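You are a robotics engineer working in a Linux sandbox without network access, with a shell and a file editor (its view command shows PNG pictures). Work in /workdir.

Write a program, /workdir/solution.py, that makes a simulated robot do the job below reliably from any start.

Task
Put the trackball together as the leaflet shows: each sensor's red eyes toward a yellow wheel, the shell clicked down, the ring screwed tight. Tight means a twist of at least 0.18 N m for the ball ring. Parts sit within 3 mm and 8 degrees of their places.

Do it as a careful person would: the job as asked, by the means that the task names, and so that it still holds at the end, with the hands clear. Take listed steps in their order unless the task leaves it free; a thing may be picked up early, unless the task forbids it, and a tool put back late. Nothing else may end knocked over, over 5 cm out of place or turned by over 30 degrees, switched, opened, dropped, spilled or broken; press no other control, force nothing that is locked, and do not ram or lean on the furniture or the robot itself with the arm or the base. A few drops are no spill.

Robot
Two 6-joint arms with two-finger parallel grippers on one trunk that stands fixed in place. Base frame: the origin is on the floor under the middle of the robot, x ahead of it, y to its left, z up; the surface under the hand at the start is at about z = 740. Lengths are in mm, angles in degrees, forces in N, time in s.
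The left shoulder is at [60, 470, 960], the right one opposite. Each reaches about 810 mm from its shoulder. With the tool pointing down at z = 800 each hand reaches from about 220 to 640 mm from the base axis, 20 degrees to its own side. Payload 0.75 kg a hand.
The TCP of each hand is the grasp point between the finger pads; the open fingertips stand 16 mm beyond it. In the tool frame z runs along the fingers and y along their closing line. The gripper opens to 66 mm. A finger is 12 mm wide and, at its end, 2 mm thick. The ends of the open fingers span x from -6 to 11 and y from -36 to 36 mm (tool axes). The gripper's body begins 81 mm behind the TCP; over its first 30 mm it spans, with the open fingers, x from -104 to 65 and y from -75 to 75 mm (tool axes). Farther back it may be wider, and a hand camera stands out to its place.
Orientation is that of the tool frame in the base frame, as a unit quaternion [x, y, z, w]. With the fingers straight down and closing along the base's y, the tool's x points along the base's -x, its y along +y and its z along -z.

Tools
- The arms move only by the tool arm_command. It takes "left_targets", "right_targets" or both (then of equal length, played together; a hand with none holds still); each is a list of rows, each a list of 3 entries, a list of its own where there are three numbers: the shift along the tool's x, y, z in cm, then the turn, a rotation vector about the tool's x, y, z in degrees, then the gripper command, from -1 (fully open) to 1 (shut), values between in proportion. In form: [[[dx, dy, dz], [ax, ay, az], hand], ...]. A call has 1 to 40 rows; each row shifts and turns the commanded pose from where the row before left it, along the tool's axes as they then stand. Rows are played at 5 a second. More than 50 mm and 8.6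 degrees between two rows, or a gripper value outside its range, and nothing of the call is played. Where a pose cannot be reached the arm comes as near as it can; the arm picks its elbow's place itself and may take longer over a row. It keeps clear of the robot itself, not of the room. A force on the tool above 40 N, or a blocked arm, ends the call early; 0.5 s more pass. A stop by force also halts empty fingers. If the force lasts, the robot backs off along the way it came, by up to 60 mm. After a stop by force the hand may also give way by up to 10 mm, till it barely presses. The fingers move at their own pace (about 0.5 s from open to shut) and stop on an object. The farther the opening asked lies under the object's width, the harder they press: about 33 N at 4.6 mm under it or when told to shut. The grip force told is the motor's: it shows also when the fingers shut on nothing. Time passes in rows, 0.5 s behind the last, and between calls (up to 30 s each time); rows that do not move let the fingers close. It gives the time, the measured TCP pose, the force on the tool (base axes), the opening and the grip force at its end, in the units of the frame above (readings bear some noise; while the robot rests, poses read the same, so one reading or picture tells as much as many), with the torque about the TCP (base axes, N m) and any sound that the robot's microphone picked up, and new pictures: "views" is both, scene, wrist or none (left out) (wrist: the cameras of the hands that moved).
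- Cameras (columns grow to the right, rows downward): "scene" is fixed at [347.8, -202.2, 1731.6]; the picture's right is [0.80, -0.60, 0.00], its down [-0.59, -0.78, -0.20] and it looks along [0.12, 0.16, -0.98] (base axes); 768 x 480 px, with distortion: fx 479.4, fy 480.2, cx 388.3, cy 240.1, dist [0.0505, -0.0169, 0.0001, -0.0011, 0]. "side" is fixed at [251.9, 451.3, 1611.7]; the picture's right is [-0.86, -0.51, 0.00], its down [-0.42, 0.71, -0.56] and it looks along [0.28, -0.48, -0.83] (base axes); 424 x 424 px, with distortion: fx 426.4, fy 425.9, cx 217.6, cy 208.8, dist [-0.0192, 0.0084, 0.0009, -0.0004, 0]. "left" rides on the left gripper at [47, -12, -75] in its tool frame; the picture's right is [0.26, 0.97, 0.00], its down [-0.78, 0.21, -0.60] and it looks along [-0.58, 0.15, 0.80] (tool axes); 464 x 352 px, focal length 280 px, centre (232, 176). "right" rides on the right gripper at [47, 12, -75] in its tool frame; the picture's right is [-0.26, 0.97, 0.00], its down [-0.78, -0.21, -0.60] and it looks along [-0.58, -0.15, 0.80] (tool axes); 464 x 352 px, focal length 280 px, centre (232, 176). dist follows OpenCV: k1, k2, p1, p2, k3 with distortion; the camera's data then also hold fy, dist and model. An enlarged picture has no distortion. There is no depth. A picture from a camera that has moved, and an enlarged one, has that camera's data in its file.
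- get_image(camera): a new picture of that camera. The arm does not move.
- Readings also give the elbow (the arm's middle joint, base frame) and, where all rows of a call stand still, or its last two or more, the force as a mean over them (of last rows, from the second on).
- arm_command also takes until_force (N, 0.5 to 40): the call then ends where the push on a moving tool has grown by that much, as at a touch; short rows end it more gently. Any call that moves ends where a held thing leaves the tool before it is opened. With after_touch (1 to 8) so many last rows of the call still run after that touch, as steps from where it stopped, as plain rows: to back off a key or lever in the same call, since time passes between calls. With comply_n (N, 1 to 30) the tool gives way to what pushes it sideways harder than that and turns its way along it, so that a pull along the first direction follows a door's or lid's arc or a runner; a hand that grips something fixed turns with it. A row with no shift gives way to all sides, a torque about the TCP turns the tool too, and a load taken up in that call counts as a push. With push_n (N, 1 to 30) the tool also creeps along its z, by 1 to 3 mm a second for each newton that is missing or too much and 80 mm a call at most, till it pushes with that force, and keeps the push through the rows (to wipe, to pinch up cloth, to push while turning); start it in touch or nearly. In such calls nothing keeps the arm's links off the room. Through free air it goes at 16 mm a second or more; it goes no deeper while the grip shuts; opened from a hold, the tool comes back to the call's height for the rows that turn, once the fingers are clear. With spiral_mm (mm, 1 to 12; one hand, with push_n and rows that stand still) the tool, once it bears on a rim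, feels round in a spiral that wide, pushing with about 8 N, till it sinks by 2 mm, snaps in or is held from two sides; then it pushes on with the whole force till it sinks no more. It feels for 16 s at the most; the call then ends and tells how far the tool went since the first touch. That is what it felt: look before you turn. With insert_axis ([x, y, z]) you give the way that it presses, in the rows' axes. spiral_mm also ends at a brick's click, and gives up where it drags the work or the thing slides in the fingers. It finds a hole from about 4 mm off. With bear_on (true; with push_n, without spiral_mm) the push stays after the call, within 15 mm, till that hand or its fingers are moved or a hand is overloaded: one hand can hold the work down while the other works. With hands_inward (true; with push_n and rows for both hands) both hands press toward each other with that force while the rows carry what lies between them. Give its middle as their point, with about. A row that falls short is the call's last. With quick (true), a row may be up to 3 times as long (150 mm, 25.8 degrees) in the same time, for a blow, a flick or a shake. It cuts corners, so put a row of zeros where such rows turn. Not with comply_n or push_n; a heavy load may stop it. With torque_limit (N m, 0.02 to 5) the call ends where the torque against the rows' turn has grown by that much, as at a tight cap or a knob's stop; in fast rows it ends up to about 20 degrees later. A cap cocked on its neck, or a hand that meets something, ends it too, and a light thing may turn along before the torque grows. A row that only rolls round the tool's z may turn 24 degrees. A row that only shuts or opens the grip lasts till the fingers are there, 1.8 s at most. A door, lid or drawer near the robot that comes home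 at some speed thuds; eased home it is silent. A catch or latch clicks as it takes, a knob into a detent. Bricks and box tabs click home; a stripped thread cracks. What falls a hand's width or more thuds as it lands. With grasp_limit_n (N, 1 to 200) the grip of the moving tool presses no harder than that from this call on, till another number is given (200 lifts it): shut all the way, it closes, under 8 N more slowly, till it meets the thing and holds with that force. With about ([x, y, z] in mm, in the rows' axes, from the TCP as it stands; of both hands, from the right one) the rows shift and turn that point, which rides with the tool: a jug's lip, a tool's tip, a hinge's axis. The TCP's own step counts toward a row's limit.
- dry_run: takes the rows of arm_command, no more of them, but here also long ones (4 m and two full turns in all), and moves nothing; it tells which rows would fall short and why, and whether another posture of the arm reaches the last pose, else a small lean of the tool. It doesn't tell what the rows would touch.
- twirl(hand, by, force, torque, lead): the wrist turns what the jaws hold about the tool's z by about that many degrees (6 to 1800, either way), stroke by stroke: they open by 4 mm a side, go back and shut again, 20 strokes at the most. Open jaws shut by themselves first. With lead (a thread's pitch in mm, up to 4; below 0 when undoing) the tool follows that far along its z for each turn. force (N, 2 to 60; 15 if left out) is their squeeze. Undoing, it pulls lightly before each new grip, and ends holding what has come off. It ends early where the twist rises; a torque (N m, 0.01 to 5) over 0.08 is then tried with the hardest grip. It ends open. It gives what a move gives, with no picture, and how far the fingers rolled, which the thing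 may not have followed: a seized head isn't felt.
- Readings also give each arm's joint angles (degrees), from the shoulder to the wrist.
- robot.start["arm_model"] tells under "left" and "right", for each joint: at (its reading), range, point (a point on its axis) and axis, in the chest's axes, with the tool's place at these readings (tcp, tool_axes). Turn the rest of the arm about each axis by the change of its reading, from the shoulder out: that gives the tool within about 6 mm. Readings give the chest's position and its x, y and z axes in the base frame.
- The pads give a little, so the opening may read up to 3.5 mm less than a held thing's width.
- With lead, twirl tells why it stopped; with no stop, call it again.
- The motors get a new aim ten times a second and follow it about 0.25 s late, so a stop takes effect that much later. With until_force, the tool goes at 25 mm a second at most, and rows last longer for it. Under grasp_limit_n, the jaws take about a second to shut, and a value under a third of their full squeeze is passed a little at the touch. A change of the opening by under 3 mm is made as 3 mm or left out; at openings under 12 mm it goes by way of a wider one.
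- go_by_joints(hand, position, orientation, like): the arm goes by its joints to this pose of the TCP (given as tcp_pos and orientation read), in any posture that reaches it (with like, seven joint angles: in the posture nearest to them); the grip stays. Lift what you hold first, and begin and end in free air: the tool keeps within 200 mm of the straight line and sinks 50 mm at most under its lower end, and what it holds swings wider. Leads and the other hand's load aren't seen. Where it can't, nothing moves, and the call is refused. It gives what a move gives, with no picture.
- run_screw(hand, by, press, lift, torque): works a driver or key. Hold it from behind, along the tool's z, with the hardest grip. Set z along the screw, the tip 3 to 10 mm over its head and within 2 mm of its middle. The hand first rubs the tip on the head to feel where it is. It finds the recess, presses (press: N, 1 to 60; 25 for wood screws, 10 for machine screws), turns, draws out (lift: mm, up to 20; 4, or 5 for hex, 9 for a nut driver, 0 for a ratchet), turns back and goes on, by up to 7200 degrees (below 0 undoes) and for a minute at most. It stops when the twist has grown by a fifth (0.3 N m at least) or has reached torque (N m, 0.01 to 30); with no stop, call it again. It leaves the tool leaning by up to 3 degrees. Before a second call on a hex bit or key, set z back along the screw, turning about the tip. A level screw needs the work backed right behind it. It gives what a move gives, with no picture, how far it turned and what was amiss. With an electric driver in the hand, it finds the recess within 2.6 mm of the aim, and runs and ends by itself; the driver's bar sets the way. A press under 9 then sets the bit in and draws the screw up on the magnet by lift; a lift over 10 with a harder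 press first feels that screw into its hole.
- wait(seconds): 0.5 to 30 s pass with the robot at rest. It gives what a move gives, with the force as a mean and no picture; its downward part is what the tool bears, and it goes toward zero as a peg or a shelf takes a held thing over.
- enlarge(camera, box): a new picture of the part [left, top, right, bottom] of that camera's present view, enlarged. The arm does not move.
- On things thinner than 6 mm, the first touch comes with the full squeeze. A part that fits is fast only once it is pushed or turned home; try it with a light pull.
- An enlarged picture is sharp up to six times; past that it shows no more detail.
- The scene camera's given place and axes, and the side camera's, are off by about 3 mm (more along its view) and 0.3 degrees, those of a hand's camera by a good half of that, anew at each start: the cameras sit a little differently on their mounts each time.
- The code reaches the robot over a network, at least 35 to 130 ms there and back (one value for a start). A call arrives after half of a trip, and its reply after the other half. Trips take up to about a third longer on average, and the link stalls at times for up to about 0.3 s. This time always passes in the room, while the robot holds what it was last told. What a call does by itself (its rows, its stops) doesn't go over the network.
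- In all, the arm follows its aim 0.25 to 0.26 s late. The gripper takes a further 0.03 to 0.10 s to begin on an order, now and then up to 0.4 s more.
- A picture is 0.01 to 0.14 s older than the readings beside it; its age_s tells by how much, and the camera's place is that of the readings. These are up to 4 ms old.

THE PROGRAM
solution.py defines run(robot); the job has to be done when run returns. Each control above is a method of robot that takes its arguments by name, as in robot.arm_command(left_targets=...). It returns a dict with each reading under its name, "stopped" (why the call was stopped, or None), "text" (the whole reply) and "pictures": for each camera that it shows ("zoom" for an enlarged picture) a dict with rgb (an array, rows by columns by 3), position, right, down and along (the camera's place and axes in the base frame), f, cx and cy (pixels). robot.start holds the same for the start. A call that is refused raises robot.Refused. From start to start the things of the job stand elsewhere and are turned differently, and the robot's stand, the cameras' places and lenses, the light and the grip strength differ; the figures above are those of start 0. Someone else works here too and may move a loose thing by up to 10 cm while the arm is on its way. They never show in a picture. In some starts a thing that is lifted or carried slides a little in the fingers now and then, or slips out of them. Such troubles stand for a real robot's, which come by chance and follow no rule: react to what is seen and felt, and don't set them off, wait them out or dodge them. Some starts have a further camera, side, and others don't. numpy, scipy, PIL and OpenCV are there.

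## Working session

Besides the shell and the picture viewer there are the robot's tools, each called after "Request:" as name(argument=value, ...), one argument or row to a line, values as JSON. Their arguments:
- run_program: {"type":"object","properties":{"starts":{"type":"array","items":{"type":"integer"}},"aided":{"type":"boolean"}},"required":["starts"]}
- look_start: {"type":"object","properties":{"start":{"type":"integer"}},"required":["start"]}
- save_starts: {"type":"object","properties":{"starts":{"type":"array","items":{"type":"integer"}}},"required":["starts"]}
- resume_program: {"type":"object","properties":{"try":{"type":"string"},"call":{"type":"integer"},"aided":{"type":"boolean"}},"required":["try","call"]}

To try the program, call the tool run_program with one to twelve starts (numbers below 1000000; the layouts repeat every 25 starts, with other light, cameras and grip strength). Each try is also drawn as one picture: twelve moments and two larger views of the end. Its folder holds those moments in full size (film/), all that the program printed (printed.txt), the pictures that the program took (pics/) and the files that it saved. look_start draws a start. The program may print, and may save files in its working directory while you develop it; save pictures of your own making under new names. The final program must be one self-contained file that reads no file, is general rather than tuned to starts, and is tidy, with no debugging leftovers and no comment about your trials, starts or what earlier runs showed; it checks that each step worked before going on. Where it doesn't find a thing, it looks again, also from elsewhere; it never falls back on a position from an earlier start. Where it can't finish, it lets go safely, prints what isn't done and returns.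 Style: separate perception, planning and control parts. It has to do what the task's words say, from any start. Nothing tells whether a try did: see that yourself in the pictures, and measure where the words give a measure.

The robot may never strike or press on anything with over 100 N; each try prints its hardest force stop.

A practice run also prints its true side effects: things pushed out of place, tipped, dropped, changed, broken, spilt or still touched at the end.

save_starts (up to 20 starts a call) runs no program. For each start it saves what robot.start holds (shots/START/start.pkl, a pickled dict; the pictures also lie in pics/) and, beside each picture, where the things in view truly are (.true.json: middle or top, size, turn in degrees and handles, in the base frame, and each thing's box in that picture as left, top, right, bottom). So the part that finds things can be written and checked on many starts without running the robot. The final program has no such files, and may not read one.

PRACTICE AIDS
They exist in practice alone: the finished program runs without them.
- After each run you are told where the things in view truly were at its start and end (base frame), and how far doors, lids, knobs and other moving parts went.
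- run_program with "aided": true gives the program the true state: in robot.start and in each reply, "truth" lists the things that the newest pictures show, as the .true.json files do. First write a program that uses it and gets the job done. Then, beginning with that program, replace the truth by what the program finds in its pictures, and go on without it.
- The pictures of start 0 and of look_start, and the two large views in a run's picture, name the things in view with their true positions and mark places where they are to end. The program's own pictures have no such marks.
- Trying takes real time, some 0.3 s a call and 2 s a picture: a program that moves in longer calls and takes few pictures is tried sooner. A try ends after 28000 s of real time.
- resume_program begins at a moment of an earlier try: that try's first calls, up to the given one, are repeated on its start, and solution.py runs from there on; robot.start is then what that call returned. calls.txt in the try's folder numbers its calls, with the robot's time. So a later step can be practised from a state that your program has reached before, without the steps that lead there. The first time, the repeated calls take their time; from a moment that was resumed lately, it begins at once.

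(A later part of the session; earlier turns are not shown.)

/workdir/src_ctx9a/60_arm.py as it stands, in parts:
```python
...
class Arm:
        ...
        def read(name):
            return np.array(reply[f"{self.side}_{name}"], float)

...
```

View /workdir/v/a.jpg

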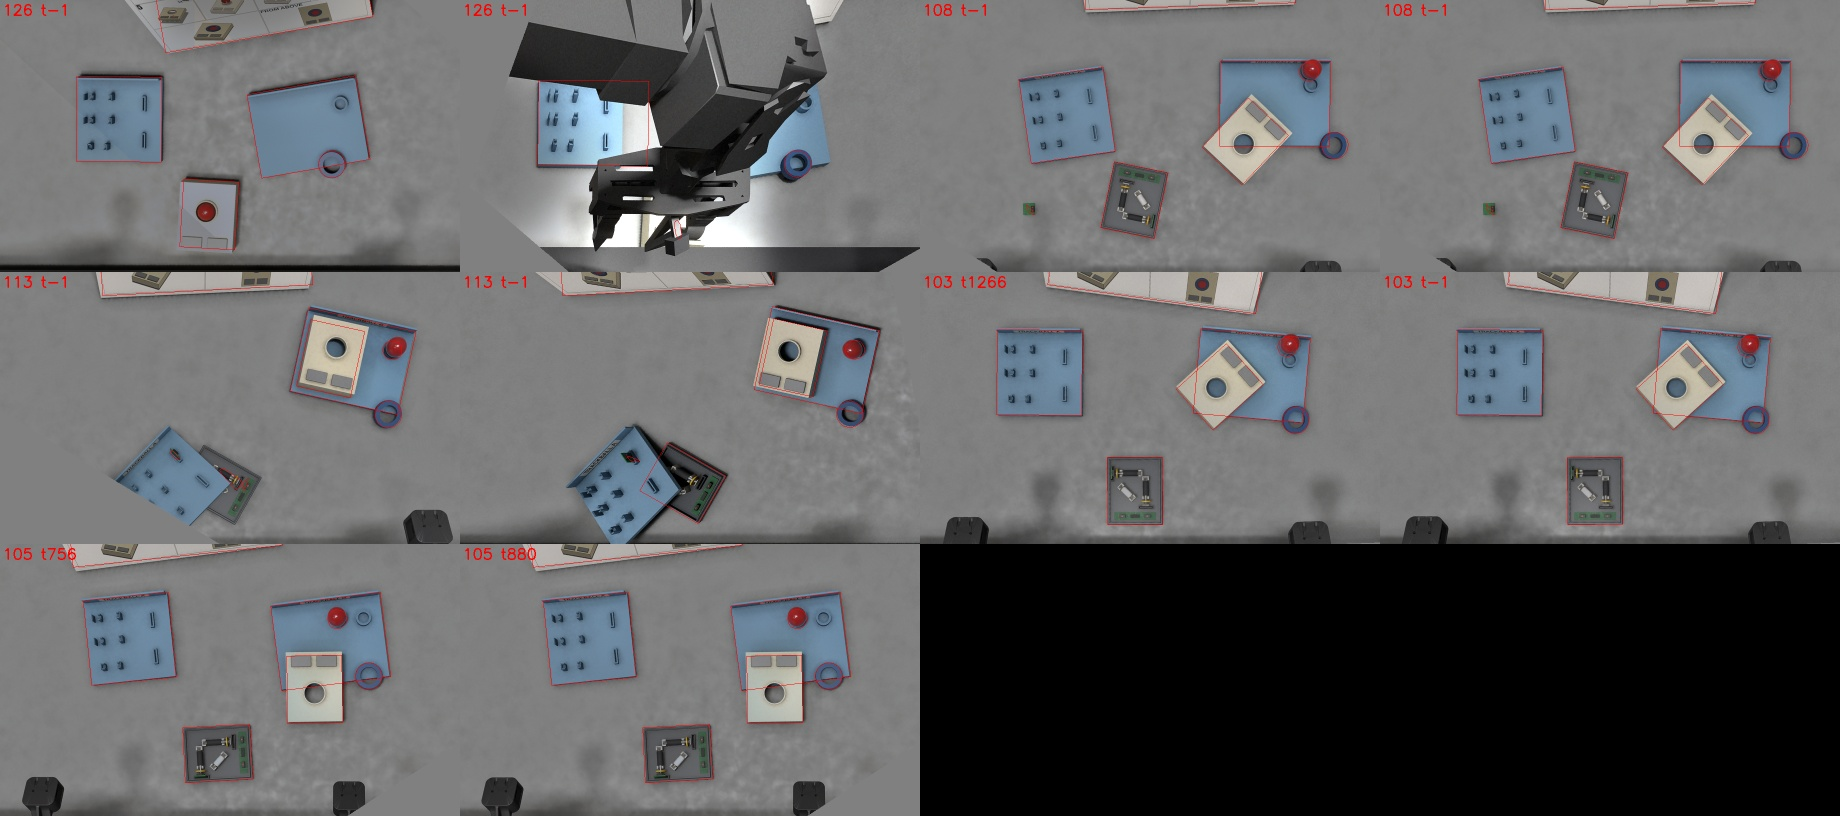

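```bash
cd /workdir && export OMP_NUM_THREADS=1 OPENBLAS_NUM_THREADS=1 && python build.py && wc -l solution.py src/* && cat rl.py && cat src/12_dev.py && cat build.py && ls
```

```text
2147 lines dev
  2147 solution.py
     9 src/00_head.py
     6 src/05_const.py
   168 src/10_geometry.py
    12 src/12_dev.py
   152 src/20_shapes.py
   266 src/30_edges.py
    81 src/34_survey.py
   133 src/35_detect.py
    88 src/36_handcam.py
    89 src/38_bench.py
    87 src/40_chain.py
    32 src/45_room.py
   160 src/50_grips.py
    77 src/52_lanes.py
   299 src/60_arm.py
   458 src/70_job.py
  4264 total
# digest of runs: python rl.py 041
import sys,glob,re
for d in sorted(glob.glob('/workdir/runs/%s*'%sys.argv[1]),key=lambda d:int(d.split('start')[1])):
    L=open(d+'/printed.txt').read().splitlines(); t=0; out=[]; last=''
    for i,l in enumerate(L):
        m=re.match(r' *(\d+) ',l)
        if m: t=int(m.group(1))
        if re.match(r' *\d+ (pick|seat|lay|stroke)',l): last=' '.join(l.split()[1:4])
        if l.startswith(('Setback','Not done','Traceback')) or 'Error' in l: out.append('  %d [%s] %s'%(t,last,l[:130]))
        if ' lay down' in l: out.append('  %d %s'%(t,last))
        if ' down (' in l and 'ball' not in last and float(l.split('(')[1].split()[2])>3.2: out.append('  %d [%s] blocked %s'%(t,last,l[l.index('('):]))
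        if 'SOUND' in l and 'snap' not in l: out.append('  %d [%s] %s'%(t,last,l[l.index('SOUND'):]))
    tw=[l.split('twist')[1].split()[0] for l in L if ' twist ' in l][-3:]; idle=[l.split('idle')[1].split()[0] for l in L if ' idle ' in l]
    print(d.split('/')[-1],t,'s',L[-1][:30],'idle',idle,'twist',tw); print('\n'.join(out[:int(sys.argv[2]) if len(sys.argv)>2 else 10]))
import pickle  #dev
CLOCK, NOTES = [0.0], [0]  #dev
np.set_printoptions(suppress=True, precision=2, linewidth=200)  #dev
def log(*words): print('%4d' % CLOCK[0], *words, file=open('log.txt', 'a'))  #dev
def fmt(F): return '[%.1f %.1f %.1f | %.1f %.1f yaw %.1f]' % (*F[:3, 3], *np.degrees(np.arcsin(F[2, :2])), heading(F[:3, 0]))  #dev
def rel(A, B): D = inv(A) @ B; return '(%.2f %.2f %.2f | %.1f %.1f %.1f)' % (*D[:3, 3], *turn_of(D[:3, :3]))  #dev
def name_of(shape): return KINDS[shape].name if shape in KINDS else 'fingers'  #dev
def note(view, shape, guesses, others, fit, radius, swing, text):  #dev
    NOTES[0] += 1  #dev
    log('  see#%d' % NOTES[0], name_of(shape), 'r%d' % radius, text, 'n%d' % fit.count, rel(guesses[0], fit.frame))  #dev
    rest = [(name_of(s), f, abs(s.corners[:, 1]).min() * 2 + 0.1) for s, f in others]  #dev
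    pickle.dump((view.picture, view.frame, name_of(shape), guesses, rest, fit.frame, radius, swing), open('see_%03d.pkl' % NOTES[0], 'wb'))  #dev
import glob,sys,re
final='--final' in sys.argv
parts=[]
for f in sorted(glob.glob('/workdir/src/*.py')):
    lines=open(f).read().splitlines()
    if final: lines=[l for l in lines if not l.rstrip().endswith('#dev')]
    t='\n'.join(lines).strip('\n')
    if t: parts.append(t)
s='\n\n\n'.join(parts)+'\n'
open('/workdir/solution.py','w').write(s)
compile(s,'solution.py','exec'); print(len(s.splitlines()),'lines', 'final' if final else 'dev')
__pycache__
an1.py
an2.py
an3.py
an4.py
an5.py
an6.py
an_sink.py
baseP.pkl
big.py
build.py
cache_sv.py
ckpt_a.pkl
ckpt_b.pkl
ckpt_c.pkl
ckpt_d.pkl
ckpt_e.pkl
cp.py
cs.pkl
cs.py
cs2.py
cs3.pkl
cs3.py
dev.py
devlib.py
ds.pkl
ds.py
ed.py
exp10.py
exp11.py
exp2.py
exp3.py
exp4.py
exp5.py
exp6.py
exp7.py
exp8.py
exp9.py
exp_ctl.py
exp_ik.py
exp_sink.py
fb3.py
fb4.py
fitbase.py
fitbase2.py
fitfinger.py
fitfinger0.py
fitparts.py
fitparts2.py
found.pkl
fr.py
fr2.py
fr3.py
front.pkl
fs.py
kin0.py
lab.py
mk.py
mont.py
ortho.py
picks.pkl
pics
rb.py
rl.py
rs.py
runs
sensor_looks.pkl
sh.py
shots
showlog.py
solution.py
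solution_041.py
src
src_ctx4
src_ctx5
src_ctx6
src_ctx7
src_ctx9a
st.py
st2.py
start0
sv.py
t1.py
t2.py
td.py
td2.py
tj.py
tj2.py
tl.py
tm.py
tp.py
tp2.py
truths.py
ts.pkl
ts.py
ts2.py
ts3.py
v
vm.py
vs.py
```

```bash
cd /workdir && cat src/70_job.py
```

```text
# ----------------------------------------------------------------------------- control: the job

MOST_STEPS, MOST_SETBACKS = 120, 25
TRIAL_OFFSETS = [(0, 0), (0, 0), (0.9, 0), (-0.9, 0), (0, 0.9), (0, -0.9)]
OUTLOOKS = [(400, 120), (400, 320), (250, 220)]
STROKE = 160.0
TWIST = 0.28


class Job:
    """Does whatever the state of the bench calls for next, and looks afresh after every setback."""

    def __init__(self, robot):
        self.robot, self.bench = robot, Bench()
        self.arms = [Arm(robot, "left"), Arm(robot, "right")]
        self.working = self.arms[0]
        self.bound_for = None
        self.failed_grips = []

    def run(self):
        setbacks, unsure = 0, True
        for _ in range(MOST_STEPS):
            try:
                if unsure:
                    self.regroup()
                unsure = False
                self.advance()
            except Setback as setback:
                print(f"Setback: {setback}.")
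                log(f"Setback: {setback}.")  #dev
                setbacks, unsure = setbacks + 1, True
            if self.bench.tight or setbacks >= MOST_SETBACKS:
                break

    def advance(self):
        bench = self.bench
        seat = bench.empty[0] if bench.empty else None
        loaded = next((arm for arm in self.arms if arm.load), None)
        covering_shells = [shell for shell in bench.loose(SHELL) if bench.covers_base(shell)]
        if loaded and (self.bound_for is None or self.bound_for is not seat):
            self.lay_down(loaded)
        elif covering_shells:
            self.fetch(covering_shells, None)
        elif not bench.shell.filled and np.linalg.norm((bench.neck - WORK_SPOT)[:2]) > 45:
            self.drag_base()
        elif loaded:
            self.seat_load(loaded, seat)
        elif seat is None:
            self.tighten()
        elif seat.doubtful:
            self.check_seat(seat)
        elif seat is bench.shell and not bench.inspected:
            self.inspect()
        elif bench.loose(seat.shape):
            self.fetch(bench.loose(seat.shape), seat)
        else:
            self.search_base(seat)

    # --- getting clear and looking

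    def regroup(self):
        """Get both arms out of the way and see where everything is."""
        for arm in self.arms:
            if not arm.calibrated and not arm.load and arm.hand[2, 3] > TRANSIT:
                arm.calibrated = calibrate_mount(arm)
            self.withdraw(arm)
            arm.doubt_errors()
        if self.bound_for is self.bench.shell:
            self.bound_for = None
        self.survey()

    def withdraw(self, arm):
        if arm.load and not arm.handling.holds(arm.opening):
            arm.load = None
        if not arm.load and arm.asked == 0:
            arm.let_go(min(arm.opening + 10, FULL_OPENING))
        arm.go_home()

    def engage(self, arm):
        """Make room for this arm to work."""
        if arm is not self.working:
            self.working.park()
            self.working = arm

    @property
    def held(self):
        return [arm.load for arm in self.arms if arm.load]

    def survey(self):
        """Find the things with the fixed cameras, and the base with the hands' if these don't show it."""
        bench, sightings = self.bench, []
        for camera in ("scene", "side"):
            wanted = bench.lacking(sightings, self.held) if sightings else KINDS
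            if wanted and camera in self.robot.start["pictures"]:
                views = table_views(self.robot, camera, View(self.robot.start["pictures"][camera]))
                sightings += [(trust, thing) for trust, thing in things_on(Map(views)) if thing.shape in wanted]
                log('survey', camera, ' '.join('%s(%.0f %.0f %.0f;%.0f)%.1f' % (name_of(t.shape)[:8], *t.place, heading(t.frame[:3, 0]), c) for c, t in sightings))  #dev
        bench.renew(sightings, self.held)
        if bench.base is None:
            self.search_table(BASE)

    def search_table(self, shape):
        """Seek a thing from several places high over the table with the hands' cameras."""
        for arm in [arm for arm in self.arms if not arm.load]:
            self.engage(arm)
            for x, y in OUTLOOKS:
                arm.asked = FULL_OPENING
                arm.travel(pose((x, arm.sign * y, TABLE + 250), DOWN))
                views = table_views(self.robot, arm.side, View(self.robot.start["pictures"][arm.side], arm.hand @ arm.mount))
                sightings = [(trust, thing) for trust, thing in things_on(Map(views, own_fingers(arm))) if thing.shape is shape]
                log('survey', arm.side, ' '.join('%s(%.0f %.0f %.0f;%.0f)%.1f' % (name_of(t.shape)[:8], *t.place, heading(t.frame[:3, 0]), c) for c, t in sightings))  #dev
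                if any(trust >= 1 for trust, _ in sightings):
                    self.bench.renew(sightings, self.held)
                    return
        self.bench.missed = []
        raise Setback(f"no {KINDS[shape].name} is to be seen")

    def in_sight(self, arm, *without):
        """All that may hide something from the hand's camera."""
        return own_fingers(arm) + ([arm.carried.body] if arm.load else []) + self.bench.bodies(*without)

    def see_base(self, arm):
        """Find the base, or the shell on it, with the hand's camera, and learn the arm's errors by it."""
        bench, seen = self.bench, None
        shape, offset = (SHELL, SHELL_SEAT) if bench.shell.filled else (BASE, np.eye(4))
        mark, others = Thing(shape, bench.base.frame @ offset), self.in_sight(arm, bench.base, bench.shell)
        if arm.oriented:
            seen = locate(view_of(arm, mark, 6), shape, rough_guesses(mark), others, 12)
        if seen is None:
            guesses = [level(mark.frame) @ lie for lie in turned(either_way(4, 8, 12, 16))]
            seen = locate(view_of(arm, mark, 25), shape, guesses, others, 30, swing=not arm.oriented)
        if seen is None:
            raise Setback("the base is not where it was")
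        known = level(seen if arm.oriented else mark.frame)
        known[2, 3] = TABLE + offset[2, 3]
        doubt = (99, 99, 0.6, 0.25, 0.25, 99) if arm.oriented else (4, 4, 0.6, 0.25, 0.25, 0.6)
        bench.base.frame, arm.oriented = arm.learn_errors(seen, known, doubt) @ inv(offset), True
        log('   base', fmt(bench.base.frame), arm.zero_error)  #dev

    def see_holder(self, arm, part):
        """Learn the arm's errors by the holder that the part lies on or near, if any."""
        for holder in [thing for shape in HOLDERS for thing in self.bench.loose(shape)]:
            if holder.shape.clearance(apply(inv(holder.frame), [part.place]))[0] < 40:
                seen = locate(view_of(arm, holder, 10), holder.shape, [holder.frame], self.in_sight(arm, holder), 16, True, least_count=200)
                if seen is not None:
                    known = flat(*holder.place[:2], TABLE, heading(holder.frame[:3, 0]))
                    holder.frame = arm.learn_errors(seen, known, (2, 2, 0.8, 0.4, 0.4, 1.0))

    def see_part(self, arm, part, first):
        if first and part.shape is not SHELL:
            self.see_holder(arm, part)
        guesses, radius = (rough_guesses(part), 18) if first else ([part.frame], 6)
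        seen = locate(view_of(arm, part, radius + 4), part.shape, guesses, self.in_sight(arm, part), radius)
        if seen is None:
            self.bench.missed.append(part)
            raise Setback(f"the {KINDS[part.shape].name} is not where it was")
        part.frame = seen

    def see_load(self, arm):
        """Find how the load sits in the fingers; if it isn't seen, it is taken to sit as before."""
        shape, others = arm.load.shape, own_fingers(arm) + self.bench.bodies()
        searches = [(range(-30, 31, 2), 5), (range(-60, 61, 3), 12)] if shape is SENSOR else [((0,), 5), (either_way(10, 20, 30), 12)]
        for swivels, radius in searches:
            guesses = [arm.hand @ swivel(-6 * Z, Y * degrees) @ arm.load.frame for degrees in sorted(swivels, key=abs)]
            seen = locate(view_of(arm, arm.carried, radius + 3), shape, guesses, others, radius)
            if seen is not None:
                arm.load.frame = inv(arm.hand) @ seen
                return

    def see_seat(self, arm, seat):
        """Where the part that belongs in a seat is, if it is seen in or near it."""
        part, others = self.bench.part_in(seat), self.in_sight(arm, seat)
        view = view_of(arm, part, 10)
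        seen = locate(view, seat.shape, [part.frame], others, 4, least_score=0.6)
        if seen is None or not self.bench.is_seated(seat, seen):
            seen = locate(view, seat.shape, rough_guesses(part), others, 12)
        return seen

    def look_over_base(self, arm, hand=None):
        self.engage(arm)
        arm.asked = arm.asked if arm.load else FULL_OPENING
        arm.travel(pose(self.bench.neck + (-10, 0, 75), DOWN) if hand is None else hand)
        self.see_base(arm)

    def check_seat(self, seat):
        """Look at a seat from where its part shows best."""
        arm, part = self.working, self.bench.part_in(seat)
        glimpse = plan_glimpse(arm, part)
        self.look_over_base(arm, glimpse and shifted(part.frame @ glimpse.offset, 35 * Z))
        self.bench.account_for(seat, self.see_seat(arm, seat))

    def search_base(self, seat):
        """Seek a part that is nowhere on the table in its seat, then anywhere on the base, then on the table again."""
        bench, arm = self.bench, self.working
        self.check_seat(seat)
        for spin in (0, 70, -70):
            if seat.filled or bench.loose(seat.shape):
                return
            self.look_over_base(arm, pose(bench.neck + 90 * Z, turn(Z * spin) @ DOWN))
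            seen = find_on(view_of(arm, bench.base, 15), seat.shape, bench.base, self.in_sight(arm))
            if seen is not None:
                bench.account_for(seat, seen)
                return
        self.search_table(seat.shape)

    def inspect(self):
        """Check, before the shell hides them, that all inner parts are still in their seats."""
        bench, arm = self.bench, self.working
        self.look_over_base(arm)
        for seat in bench.inner:
            seen = self.see_seat(arm, seat)
            seat.filled = seen is not None and bench.is_seated(seat, seen)
            seat.doubtful = not seat.filled
        bench.inspected = True

    # --- taking and putting

    def take(self, pick, look, replan):
        """Approach a thing, looking at it on the way, and close the fingers on it; returns the grip that was used."""
        arm, thing = pick.arm, pick.thing
        self.engage(arm)
        hand, arm.asked = thing.frame @ pick.offset, pick.opening
        arm.travel(above(hand, max(40, TABLE + 60 - hand[2, 3])))
        look(True)
        now = arm.hand
        pick = replan(lambda hand: self.dislike(hand) + 0.15 * gap(now, hand)[1])
        if pick is None:
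            raise Setback(f"there is no room to take the {KINDS[thing.shape].name}")
        log('pick', name_of(thing.shape), arm.side, fmt(thing.frame), 'cost %.0f' % pick.cost, 'w', pick.handling.width, pick.opening, 'prog', pick.progress, 'tilt %.0f' % angle((thing.frame @ pick.offset)[:3, 2], -Z))  #dev
        arm.asked = pick.opening
        arm.travel(above(thing.frame @ pick.offset, pick.handling.clear + 8))
        look(False)
        hand = thing.frame @ pick.offset
        arm.settle(above(hand, pick.handling.clear), 0.8)
        if arm.sink(hand, (hand - above(hand, 1))[:3, 3]) < 3.0:
            log('   at', rel(hand, arm.hand))  #dev
            arm.grip(0)
        log('   width', arm.opening)  #dev
        if arm.asked > 0 or not pick.handling.holds(arm.opening):
            self.failed_grips.append(hand)
            raise Setback(f"the grip on the {KINDS[thing.shape].name} failed")
        return pick

    def dislike(self, hand):
        return sum(40.0 for distance, twist in (gap(hand, failed) for failed in self.failed_grips) if distance < 12 and twist < 15)

    def drag_base(self):
        """Slide the base to where both arms reach all of it from straight above."""
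        bench, lane = self.bench, plan_lane(self.bench)
        free_arms = [arm for arm in self.arms if not arm.load]
        if in_the_way(bench, lane) and len(free_arms) == 2:
            self.fetch(in_the_way(bench, lane), None)
            return
        pick = cheapest(plan_drag(arm, bench, lane, self.dislike) for arm in free_arms)
        if pick is None:
            raise Setback("the base is out of reach")
        arm = pick.arm
        pick = self.take(pick, lambda first: self.see_base(arm), lambda dislike: plan_drag(arm, bench, lane, dislike))
        start = arm.hand
        arm.haul([shifted(start, shift) for shift in lane[:int(pick.progress * (len(lane) - 1)) + 1]], 5.0)
        bench.base.frame = shifted(bench.base.frame, (arm.hand - start)[:3, 3] * [1, 1, 0])
        arm.let_go(pick.opening)
        arm.glide(arm.reachable(above(arm.hand, 35)), 4.0)
        self.see_base(arm)

    def fetch(self, parts, seat):
        """Pick up the handiest of these parts, for a seat or (with no seat) to put it aside."""
        bench = self.bench
        pick = cheapest(plan_fetch(arm, part, bench, seat, self.dislike) for arm in self.arms for part in parts)
        pick = pick or cheapest(plan_glimpse(arm, part) for arm in self.arms for part in parts)
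        if pick is None:
            raise Setback(f"the {KINDS[parts[0].shape].name} is out of reach")
        arm, part = pick.arm, pick.thing
        if seat is bench.shell:
            self.sight_for_shell(arm, pick.grip)
        elif not arm.oriented and not bench.covers_base(part):
            self.look_over_base(arm)
        pick = self.take(pick, lambda first: self.see_part(arm, part, first),
                         lambda dislike: plan_fetch(arm, part, bench, seat, dislike))
        bench.things.remove(part)
        arm.load, arm.handling = Thing(part.shape, inv(pick.grip)), pick.handling
        self.bound_for = seat if pick.progress else None
        self.draw_out(arm)
        self.see_load(arm)

    def draw_out(self, arm):
        """Lift the load straight up. If it takes its holder along, the arm is weighed down, and both are set back."""
        start = arm.hand
        lifted = arm.reachable(shifted(start, 32 * Z))
        for _ in range(3):
            arm.follow(arm.line(arm.hand, lifted, 3.5))
            log('   lifted', (arm.hand - lifted)[:3, 3], arm.force)  #dev
            if lifted[2, 3] - arm.hand[2, 3] < (6 if arm.load.shape is SENSOR else 12):
                return
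            arm.follow(arm.line(arm.hand, shifted(start, 8 * Z), 3.5))
            if arm.sink(start) < 3.0:
                break
        name, arm.load = KINDS[arm.load.shape].name, None
        raise Setback(f"the {name} does not come free")

    def sight_for_shell(self, arm, grip):
        """See the base from where the hand will put the shell on it; the shell will hide it then."""
        self.engage(arm)
        for height in (50, 20):
            arm.travel(shifted(self.bench.part_in(self.bench.shell).frame @ grip, Z * height))
            self.see_base(arm)

    def stance_at(self, arm, seat, keenness):
        stance = plan_seating(arm, self.bench.part_in(seat), inv(arm.load.frame), self.bench.bodies(), keenness=keenness)
        if stance is None:
            self.bound_for = None
            raise Setback(f"the {KINDS[seat.shape].name} cannot be seated as it is held")
        return stance

    def seat_load(self, arm, seat):
        bench, handling = self.bench, HANDLINGS[seat.shape]
        log('seat', name_of(seat.shape), arm.side)  #dev
        self.engage(arm)
        arm.travel(shifted(self.stance_at(arm, seat, 0.02).hand, Z * 36))
        if seat is not bench.shell:
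            self.see_base(arm)
        bench.inspected = bench.inspected and seat not in bench.inner
        for offset in TRIAL_OFFSETS:
            arm.travel(shifted(self.stance_at(arm, seat, 0.3).hand, Z * (handling.entry + 5)))
            if seat is not bench.shell:
                self.see_base(arm)
            self.see_load(arm)
            stance = self.stance_at(arm, seat, 0.3)
            hand = shifted(stance.hand, bench.part_in(seat).frame[:3, :2] @ offset)
            arm.settle(shifted(hand, Z * handling.entry), 0.5)
            arm.sounds = ""
            arm.sink(shifted(hand, -Z * (0 if handling.drop else 3)))
            log('   down', rel(bench.part_in(seat).frame, arm.carried.frame))  #dev
            if arm.hand[2, 3] - hand[2, 3] < 3.2:
                break
        else:
            bench.inspected = False
            raise Setback(f"the {KINDS[seat.shape].name} does not go into its seat")
        if seat is bench.shell:
            self.press_shell(arm)
        seat.doubtful = not seat.filled
        arm.let_go(stance.opening)
        arm.glide(arm.reachable(above(arm.hand, 25)), 3.0)
        self.see_base(arm)
        if seat.doubtful:
            seen = self.see_seat(arm, seat)
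            if seen is None:
                raise Setback(f"the {KINDS[seat.shape].name} is not seen in its seat")
            bench.account_for(seat, seen)

    def press_shell(self, arm):
        """Press harder and harder until the shell is heard to snap in."""
        hand = arm.hand
        try:
            for force in range(6, 23, 2):
                if "snap" not in arm.sounds:
                    arm.lean(hand, -force * Z, 2)
                    log('      press', force, rel(hand, arm.hand), arm.force)  #dev
        finally:
            if "snap" in arm.sounds:
                self.bench.shell.filled, arm.load = True, None
        if "snap" not in arm.sounds:
            self.bench.inspected = False
            arm.relax()
            raise Setback("the shell does not snap in")

    def lay_down(self, arm):
        """Put the load on a free spot of the table."""
        self.engage(arm)
        stance = plan_laying_down(arm, self.bench)
        if stance is None:
            raise Setback("there is no room to put a part down")
        log('lay down', name_of(arm.load.shape), fmt(stance.hand))  #dev
        arm.travel(shifted(stance.hand, Z * 14))
        arm.sink(shifted(stance.hand, -Z * 12))
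        self.bench.things.append(arm.carried)
        arm.let_go(stance.opening)
        arm.glide(arm.reachable(above(arm.hand, 25)), 4.0)

    # --- screwing the ring

    def tighten(self):
        """Turn the ring, stroke by stroke, until the wrist feels the twist that is asked for with some to spare."""
        bench = self.bench
        over_neck = pose(bench.neck + 42 * Z, DOWN)
        arm = min(self.arms, key=lambda arm: np.linalg.norm(arm.chain.wrist(over_neck)) - 60 * (arm is self.working))
        self.look_over_base(arm)
        height = self.ring_height(arm)
        for stroke in range(5):
            arm.roll(-STROKE - 6 - arm.rolled, 24)
            idle = arm.idle_twist()
            grip = plan_screw_grip(arm, bench, height + 4)
            arm.settle(shifted(grip, 8 * Z), 0.8)
            if arm.sink(grip) < 3.0:
                arm.grip(0)
            log('stroke', stroke, 'idle %.2f' % idle, 'height %.1f' % height, 'width', arm.opening)  #dev
            if not HANDLINGS[RING].holds(arm.opening):
                raise Setback("the grip on the ring failed")
            tight = self.screw(arm, idle + TWIST)
            arm.let_go(FULL_OPENING)
            arm.glide(shifted(arm.hand, 22 * Z), 4.0)
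            self.see_base(arm)
            height = self.ring_height(arm)
            if tight and height < RING_SEAT[2, 3] - RING_TRAVEL + 1.3:
                bench.tight = True
                return
        raise Setback("the ring does not get tight")

    def ring_height(self, arm):
        """How high the ring sits on the neck."""
        bench, seen = self.bench, self.see_seat(arm, self.bench.ring)
        if seen is None or not bench.is_seated(bench.ring, seen):
            bench.ring.filled, bench.ring.doubtful = False, True
            raise Setback("the ring is not on the neck")
        return (inv(bench.base.frame) @ seen)[2, 3]

    def screw(self, arm, twist):
        """One stroke, in steps that get shorter as the twist rises; returns whether it was reached."""
        arm.lean(arm.hand, -4 * Z)
        step, arm.sounds = 1.5, ""
        while arm.rolled < STROKE - 10 and arm.twist < twist:
            step = np.clip((twist - arm.twist) / 0.02, 2, min(2 * step, 14))
            arm.roll(step, 7)
            log('      roll %.1f j6 %.1f twist %.2f' % (step, arm.rolled, arm.twist), arm.force)  #dev
            if "pop" in arm.sounds:
                arm.sounds = ""
                self.press_shell(arm)
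                return False
        return arm.twist >= twist

    # --- the end

    def leave(self):
        """Put down whatever is held and get both hands clear."""
        for arm in sorted(self.arms, key=lambda arm: arm is not self.working):
            for step in (self.withdraw, self.unload, Arm.park):
                try:
                    step(arm)
                except Setback as setback:
                    print(f"Setback: {setback}.")

    def unload(self, arm):
        if arm.load:
            self.lay_down(arm)

    def report(self):
        undone = [f"the {KINDS[seat.shape].name} is not fitted" for seat in self.bench.empty]
        undone += [] if self.bench.tight else ["the ring is not tight"]
        print("Not done: " + "; ".join(undone) + "." if undone else "The trackball is assembled.")


def run(robot):
    job = Job(robot)
    try:
        job.run()
    finally:
        job.leave()
        job.report()
```

```bash
cd /workdir && cat > rl.py <<'EOF'
# digest of runs: python rl.py 041
import sys,glob,re,os
for d in sorted(glob.glob('/workdir/runs/%s*'%sys.argv[1]),key=lambda d:int(d.split('start')[1])):
    P=open(d+'/printed.txt').read().splitlines()
    L=open(d+'/log.txt').read().splitlines() if os.path.exists(d+'/log.txt') else P
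    t=0; out=[]; last=''
    for i,l in enumerate(L):
        m=re.match(r' *(\d+) ',l)
        if m: t=int(m.group(1))
        if re.match(r' *\d+ (pick|seat|lay|stroke)',l): last=' '.join(l.split()[1:4])
        if 'Setback' in l: out.append('  %d [%s] %s'%(t,last,l[l.index('Setback')+9:][:130]))
        if ' lay down' in l: out.append('  %d %s'%(t,last))
        if ' down (' in l and 'ball' not in last and float(l.split('(')[1].split()[2])>3.2: out.append('  %d [%s] blocked %s'%(t,last,l[l.index('('):]))
        if 'SOUND' in l and 'snap' not in l: out.append('  %d [%s] %s'%(t,last,l[l.index('SOUND'):]))
    out=[ '  !! '+l[:150] for l in P if 'Traceback' in l or 'Error' in l]+out
    tw=[l.split('twist')[1].split()[0] for l in L if ' twist ' in l][-3:]; idle=[l.split('idle')[1].split()[0] for l in L if ' idle ' in l]
    print(d.split('/')[-1],t,'s',(P or [''])[-1][:40],'idle',idle,'twist',tw)
    if out: print('\n'.join(out[:int(sys.argv[2]) if len(sys.argv)>2 else 10]))
EOF
export OMP_NUM_THREADS=1 OPENBLAS_NUM_THREADS=1; python -m pyflakes solution.py 2>&1 | head; python -c "
import solution" ; cat src/60_arm.py
```

```text
python3.13: No module named pyflakes
# ----------------------------------------------------------------------------- control: one arm

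SLACK = np.array([0.31, 0.66, 0.42, 0.07, 0.08, 0.23])
AIM_SCATTER = np.array([0.11, 0.16, 0.23, 0.13, 0.22, 0.19])
STIFFNESS = np.radians([45.0, 150.0, 170.0, 10.0, 37.0, 10.0]) * 1000
ZERO_SPREAD = np.array([0.7, 0.7, 1.0, 1.5, 2.0, 2.0])
ZERO_DRIFT = np.array([0.1, 0.15, 0.15, 0.3, 0.3, 0.3])
FULL_OPENING = 66.0
TRANSIT = TABLE + 105
NO_FORCE = np.zeros(3)


class Setback(Exception):
    """A step did not go as planned; the job looks again and retries."""


class Arm:
    """Moves the point between the fingertips, making up for the joints' friction, sag and zero errors."""

    def __init__(self, robot, side):
        start = robot.start
        self.robot, self.side, self.sign = robot, side, 1 if side == "left" else -1
        chest = pose(start["chest position"], Rotation.from_matrix(np.array(start["chest axes"]).T).as_matrix())
        self.chain = Chain(start["arm_model"][side], chest)
        self.home = pose((120, 230 * self.sign, 950), DOWN)
        self.zero_error, self.zero_spread = np.zeros(6), np.diag(ZERO_SPREAD ** 2)
        self.sag = np.array([0.0, 0.32, -0.55, 0.0, -0.08, 0.0])
        self.sag_spread = np.square([0.03, 0.15, 0.15, 0.04, 0.05, 0.05])
        self.sounds = ""
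        self.take(start)
        self.aim, self.learnt_at, self.asked = self.hand, self.joints, FULL_OPENING
        lens = apply(inv(self.hand), start["pictures"][side]["position"])
        self.mount = pose(lens, turn(Z * -15 * self.sign) @ turn(Y * -36.65) @ turn(Z * 90))
        self.calibrated = self.oriented = False
        self.load = self.handling = None

    def take(self, reply):
        def read(name):
            return np.array(reply[f"{self.side}_{name}"], float)

        reading = pose(read("tcp_pos"), Rotation.from_quat(read("orientation")).as_matrix()) @ TIP
        rough = read("joint angles")[JOINTS]
        exact = self.chain.inverse(reading, rough)
        self.joints = rough if exact is None else exact
        self.opening, self.twist = float(read("gripper_width")), -read("wrist_torque") @ reading[:3, 2]
        self.sounds += "".join(line for line in reply["text"].splitlines() if line.startswith("heard"))
        self.force = read("ft_force")
        CLOCK[0] = reply["time_s"]  #dev
        if "heard" in reply["text"]: log('   SOUND', [l for l in reply['text'].splitlines() if 'heard' in l][:2])  #dev

    def call(self, control, **arguments):
        try:
            reply = control(**arguments)
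        except self.robot.Refused as refusal:
            raise Setback(f"a move of the {self.side} arm was refused: {refusal}") from refusal
        self.take(reply)
        if reply["stopped"]:
            self.aim = self.chain.forward(self.joints)
            raise Setback(f"the {self.side} arm was {reply['stopped']}")
        if "out of reach" in reply["text"]:
            log(reply["text"])  #dev
            self.aim = self.aim_for(self.joints)
            raise Setback(f"the {self.side} arm fell short")

    @property
    def hand(self):
        return self.chain.forward(self.joints + self.zero_error)

    @property
    def rolled(self):
        """The last joint's angle, counted about the tool's z."""
        return self.joints[5] * self.chain.roll_sign

    @property
    def carried(self):
        """The load where it is now."""
        return Thing(self.load.shape, self.hand @ self.load.frame)

    def learn_errors(self, seen, known, doubt):
        """Revise the joints' zero errors by a thing seen at one pose and known, within doubt, to be at another.

        Returns the seen pose as the revised hand has it.
        """
        held = inv(self.hand) @ seen
        drift = ZERO_DRIFT * min(1.0, 0.15 + np.abs(self.joints - self.learnt_at).max() / 40)
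        self.zero_spread += np.diag(drift ** 2)
        _, points, axes = self.chain.links(self.joints + self.zero_error)
        effect = np.r_[np.radians(np.cross(axes, seen[:3, 3] - points)).T, axes.T]
        miss = np.r_[known[:3, 3] - seen[:3, 3], turn_of(known[:3, :3] @ seen[:3, :3].T)]
        gain = self.zero_spread @ effect.T @ np.linalg.inv(effect @ self.zero_spread @ effect.T + np.diag(np.square(doubt)))
        self.zero_error = self.zero_error + gain @ miss
        self.zero_spread -= gain @ effect @ self.zero_spread
        self.learnt_at = self.joints
        return self.hand @ held

    def doubt_errors(self):
        self.zero_spread, self.oriented = np.diag(ZERO_SPREAD ** 2), False

    def send(self, steps):
        """Play (shift, turn) steps of the TCP, rounded as the robot rounds them, and keep track of the aim."""
        grip = float(np.clip(1 - 2 * self.asked / FULL_OPENING, -1, 1))
        for first in range(0, len(steps), 40):
            rows = []
            for shift, spin in steps[first:first + 40]:
                self.aim = stepped(self.aim, shift, spin)
                rows.append([(shift / 10).round(2).tolist(), spin.tolist(), grip])
            self.call(self.robot.arm_command, **{f"{self.side}_targets": rows})

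    def play(self, aims):
        here, steps = self.aim, []
        for aim in aims:
            distance, twist = gap(here @ inv(TIP), aim @ inv(TIP))
            for left in range(int(max(distance / 45, twist / 8.3)) + 1, 0, -1):
                change = TIP @ inv(here) @ blend(here, aim, 1 / left) @ inv(TIP)
                steps.append((change[:3, 3].round(1), turn_of(change[:3, :3]).round(1)))
                here = stepped(here, *steps[-1])
        self.send(steps)

    def aim_for(self, readings, way=0.0, force=NO_FORCE):
        """The aim that holds the joints at these readings while they go that way and the hand exerts that force."""
        tool, jacobian = self.chain.jacobian(readings)
        lever = np.linalg.norm((apply(tool, -110 * Z) - self.chain.points[1])[:2])
        lead = way * SLACK + jacobian[:3].T @ force * np.degrees(1) / STIFFNESS
        return self.chain.forward(readings + self.sag + lead - 0.00315 * lever * np.eye(6)[1])

    def follow(self, *legs, force=NO_FORCE, onward=None):
        """Run through legs of true joint angles; returns how far each joint ends short, and whether it moved.

        On the last leg the joints take up their slack toward the change of angles that is to follow, if one is given.
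        """
        here, aims, moved = self.joints, [], False
        for leg in legs:
            readings = np.array(leg) - self.zero_error
            ways = np.clip(np.diff(np.r_[[here], readings], axis=0) * len(leg) / 0.06, -1, 1)
            moved |= np.abs(ways[-1]) > 0.9
            if leg is legs[-1] and onward is not None:
                ways[:] = np.clip(onward / 0.08, -1, 1)
            aims += [self.aim_for(joints, way, force) for joints, way in zip([here, *readings], [ways[0], *ways])]
            aims.append(aims[-1])
            self.sag_spread += (AIM_SCATTER / 3) ** 2 * min(1.0, 0.1 + np.abs(readings[-1] - here).max() / 40)
            here = readings[-1]
        self.play(aims)
        return here - self.joints, moved

    def follow_freely(self, *legs, onward=None):
        """Follow legs through free air, and learn the joints' sag from where they end."""
        short, moved = self.follow(*legs, onward=onward)
        gain = moved * self.sag_spread / (self.sag_spread + AIM_SCATTER ** 2)
        self.sag += gain * np.clip(short, -1.0, 1.0)
        self.sag_spread *= 1 - gain

    def line(self, start, end, step):
        """True joint angles along a straight line, easing in and out."""
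        distance, twist = gap(start, end)
        leg = [self.joints + self.zero_error]
        for share in eased(int(max(distance / step, twist / 4)) + 1, 0.5):
            leg.append(self.chain.inverse(blend(start, end, share), leg[-1]))
            if leg[-1] is None:
                raise Setback(f"the {self.side} arm cannot reach")
        return leg[1:]

    def glide(self, target, step=6.0):
        self.follow_freely(self.line(self.hand, target, step))

    def reachable(self, target):
        hand = self.chain.leaning(target)
        if hand is None:
            raise Setback(f"the {self.side} arm cannot reach")
        return hand

    def raised(self, hand):
        return self.reachable(shifted(hand, Z * max(0.0, TRANSIT - hand[2, 3])))

    def rise(self):
        if self.hand[2, 3] < TRANSIT - 8:
            self.glide(self.raised(self.hand), 9.0)

    def swing(self, target):
        """Go by the joints, at a height between those of both ends."""
        start, end = self.joints + self.zero_error, self.chain.reach(target)
        distance, twist = gap(self.hand, target)
        leg = []
        for share in eased(int(max(distance / 26, twist / 4.7, *np.abs(end - start) / (4, 4, 4, 4, 4, 5))) + 2, 0.7):
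            joints = start + (end - start) * share
            hand = self.chain.forward(joints)
            hand[2, 3] = self.hand[2, 3] + (target[2, 3] - self.hand[2, 3]) * share
            levelled = self.chain.inverse(hand, joints)
            leg.append(joints if levelled is None else levelled)
        self.follow_freely(leg)

    def travel(self, target):
        """Go to a pose in free air; unless it is near, go up, across and down."""
        target = self.reachable(target)
        far = np.linalg.norm((target - self.hand)[:2, 3]) > 35
        if far or np.abs(self.chain.reach(target) - self.joints).max() > 40:
            self.rise()
            self.swing(self.raised(target))
        if gap(self.hand, target)[0] > 4 or not far:
            self.glide(target, 8.0)

    def park(self):
        if gap(self.hand, self.home)[0] > 40:
            self.rise()
            self.swing(self.home)

    def go_home(self):
        """Park by the robot's own joint move, which also makes the aim known."""
        if self.hand[2, 3] < TRANSIT + 55:
            self.park()
        joints = self.chain.reach(self.home)
        aim = self.aim_for(joints - self.zero_error)
        tcp = aim @ inv(TIP)
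        self.call(self.robot.go_by_joints, hand=self.side, position=tcp[:3, 3].tolist(), like=np.insert(joints, 2, 0.0).tolist(),
                  orientation=Rotation.from_matrix(tcp[:3, :3]).as_quat().tolist())
        self.aim = aim

    def settle(self, target, within, way=-Z):
        """Come onto the target along the way that leads on from it, until the hand is that near to it sideways."""
        over = shifted(target, -2.5 * way)
        for attempt in range(12):
            last = self.line(over, target, 3.0)
            onward = self.line(target, shifted(target, 12 * way), 12.0)[-1] - last[-1]
            self.follow_freely(self.line(self.hand, over, 3.0), last, onward=onward)
            miss = np.abs(self.hand[:3, 3] - target[:3, 3])
            if max(*miss[:2], miss[2] - 1.0) < within * (1 + max(0, attempt - 4) / 4):
                log('   settled', attempt + 1, rel(target, self.hand))  #dev
                return
        raise Setback(f"the {self.side} hand does not come to rest at its place")

    def nudge(self, shift):
        """Shift the aim slowly without turning it, which the arm does most truly."""
        count = int(np.ceil(np.linalg.norm(shift) / 0.9))
        self.play([shifted(self.aim, shift * (k + 1) / count) for k in range(count)])

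    def sink(self, target, way=-Z):
        """Go that way until the hand is level with the target or held up; returns how far it is short."""
        lag = 0.0
        while True:
            short = (target - self.hand)[:3, 3] @ way
            if short < 0.6 or lag > (5.5 if self.force[2] > 5.5 else 10):
                return short
            step = np.clip(short, 1.0, 4.0)
            self.nudge(way * step)
            lag += step - (short - (target - self.hand)[:3, 3] @ way)
            log('      sink', rel(target, self.hand), 'lag %.1f' % lag, self.force)  #dev

    def lean(self, hand, force, rows=3):
        """Aim so far beyond the given pose that the soft joints press with this force there."""
        readings = self.chain.inverse(hand, self.joints + self.zero_error) - self.zero_error
        way = np.clip(self.chain.jacobian(readings)[1][:3].T @ force * np.degrees(10) / STIFFNESS, -1, 1)
        aim = self.aim_for(readings, way, force)
        self.play([blend(self.aim, aim, min(1.0, (k + 1) / rows)) for k in range(rows + 1)])

    def relax(self):
        self.lean(self.hand, NO_FORCE, 2)

    def haul(self, path, friction):
        """Drag what the fingers hold through these poses, making up for its friction and for what the hand lags."""
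        lag = np.zeros(3)
        for target in path:
            way = unit((target - self.hand)[:3, 3] * [1, 1, 0])
            self.follow(self.line(self.hand, target, 5.0), force=friction * way + lag)
            lag += 0.08 * (target - self.hand)[:3, 3] * [1, 1, 0]
            log('      haul', (target - self.hand)[:3, 3], lag, self.force, self.opening)  #dev
            if np.linalg.norm(lag) > 8:
                raise Setback("the base does not slide")
        self.relax()

    def roll(self, degrees, pace):
        """Turn the last joint alone, by at most pace degrees a row."""
        count = max(1, int(np.ceil(abs(degrees) / pace)))
        self.send([(np.zeros(3), Z * round(degrees / count, 1))] * count)

    def idle_twist(self):
        """What the twist reads while the empty hand rolls on by a few degrees."""
        readings = []
        for _ in range(3):
            self.roll(2, 2)
            readings.append(self.twist)
        return np.mean(readings)

    def grip(self, opening):
        self.asked = opening
        self.play([self.aim] * 3)

    def let_go(self, opening):
        self.relax()
        self.load = None
        self.grip(opening)


def stepped(aim, shift, spin):
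    return aim @ inv(TIP) @ pose(shift, turn(spin)) @ TIP


def eased(count, ease):
    """Shares of a way, from just after 0 to 1, closer together at both ends."""
    shares = (np.arange(count) + 1) / count
    return shares - ease * np.sin(2 * np.pi * shares) / (2 * np.pi)
```

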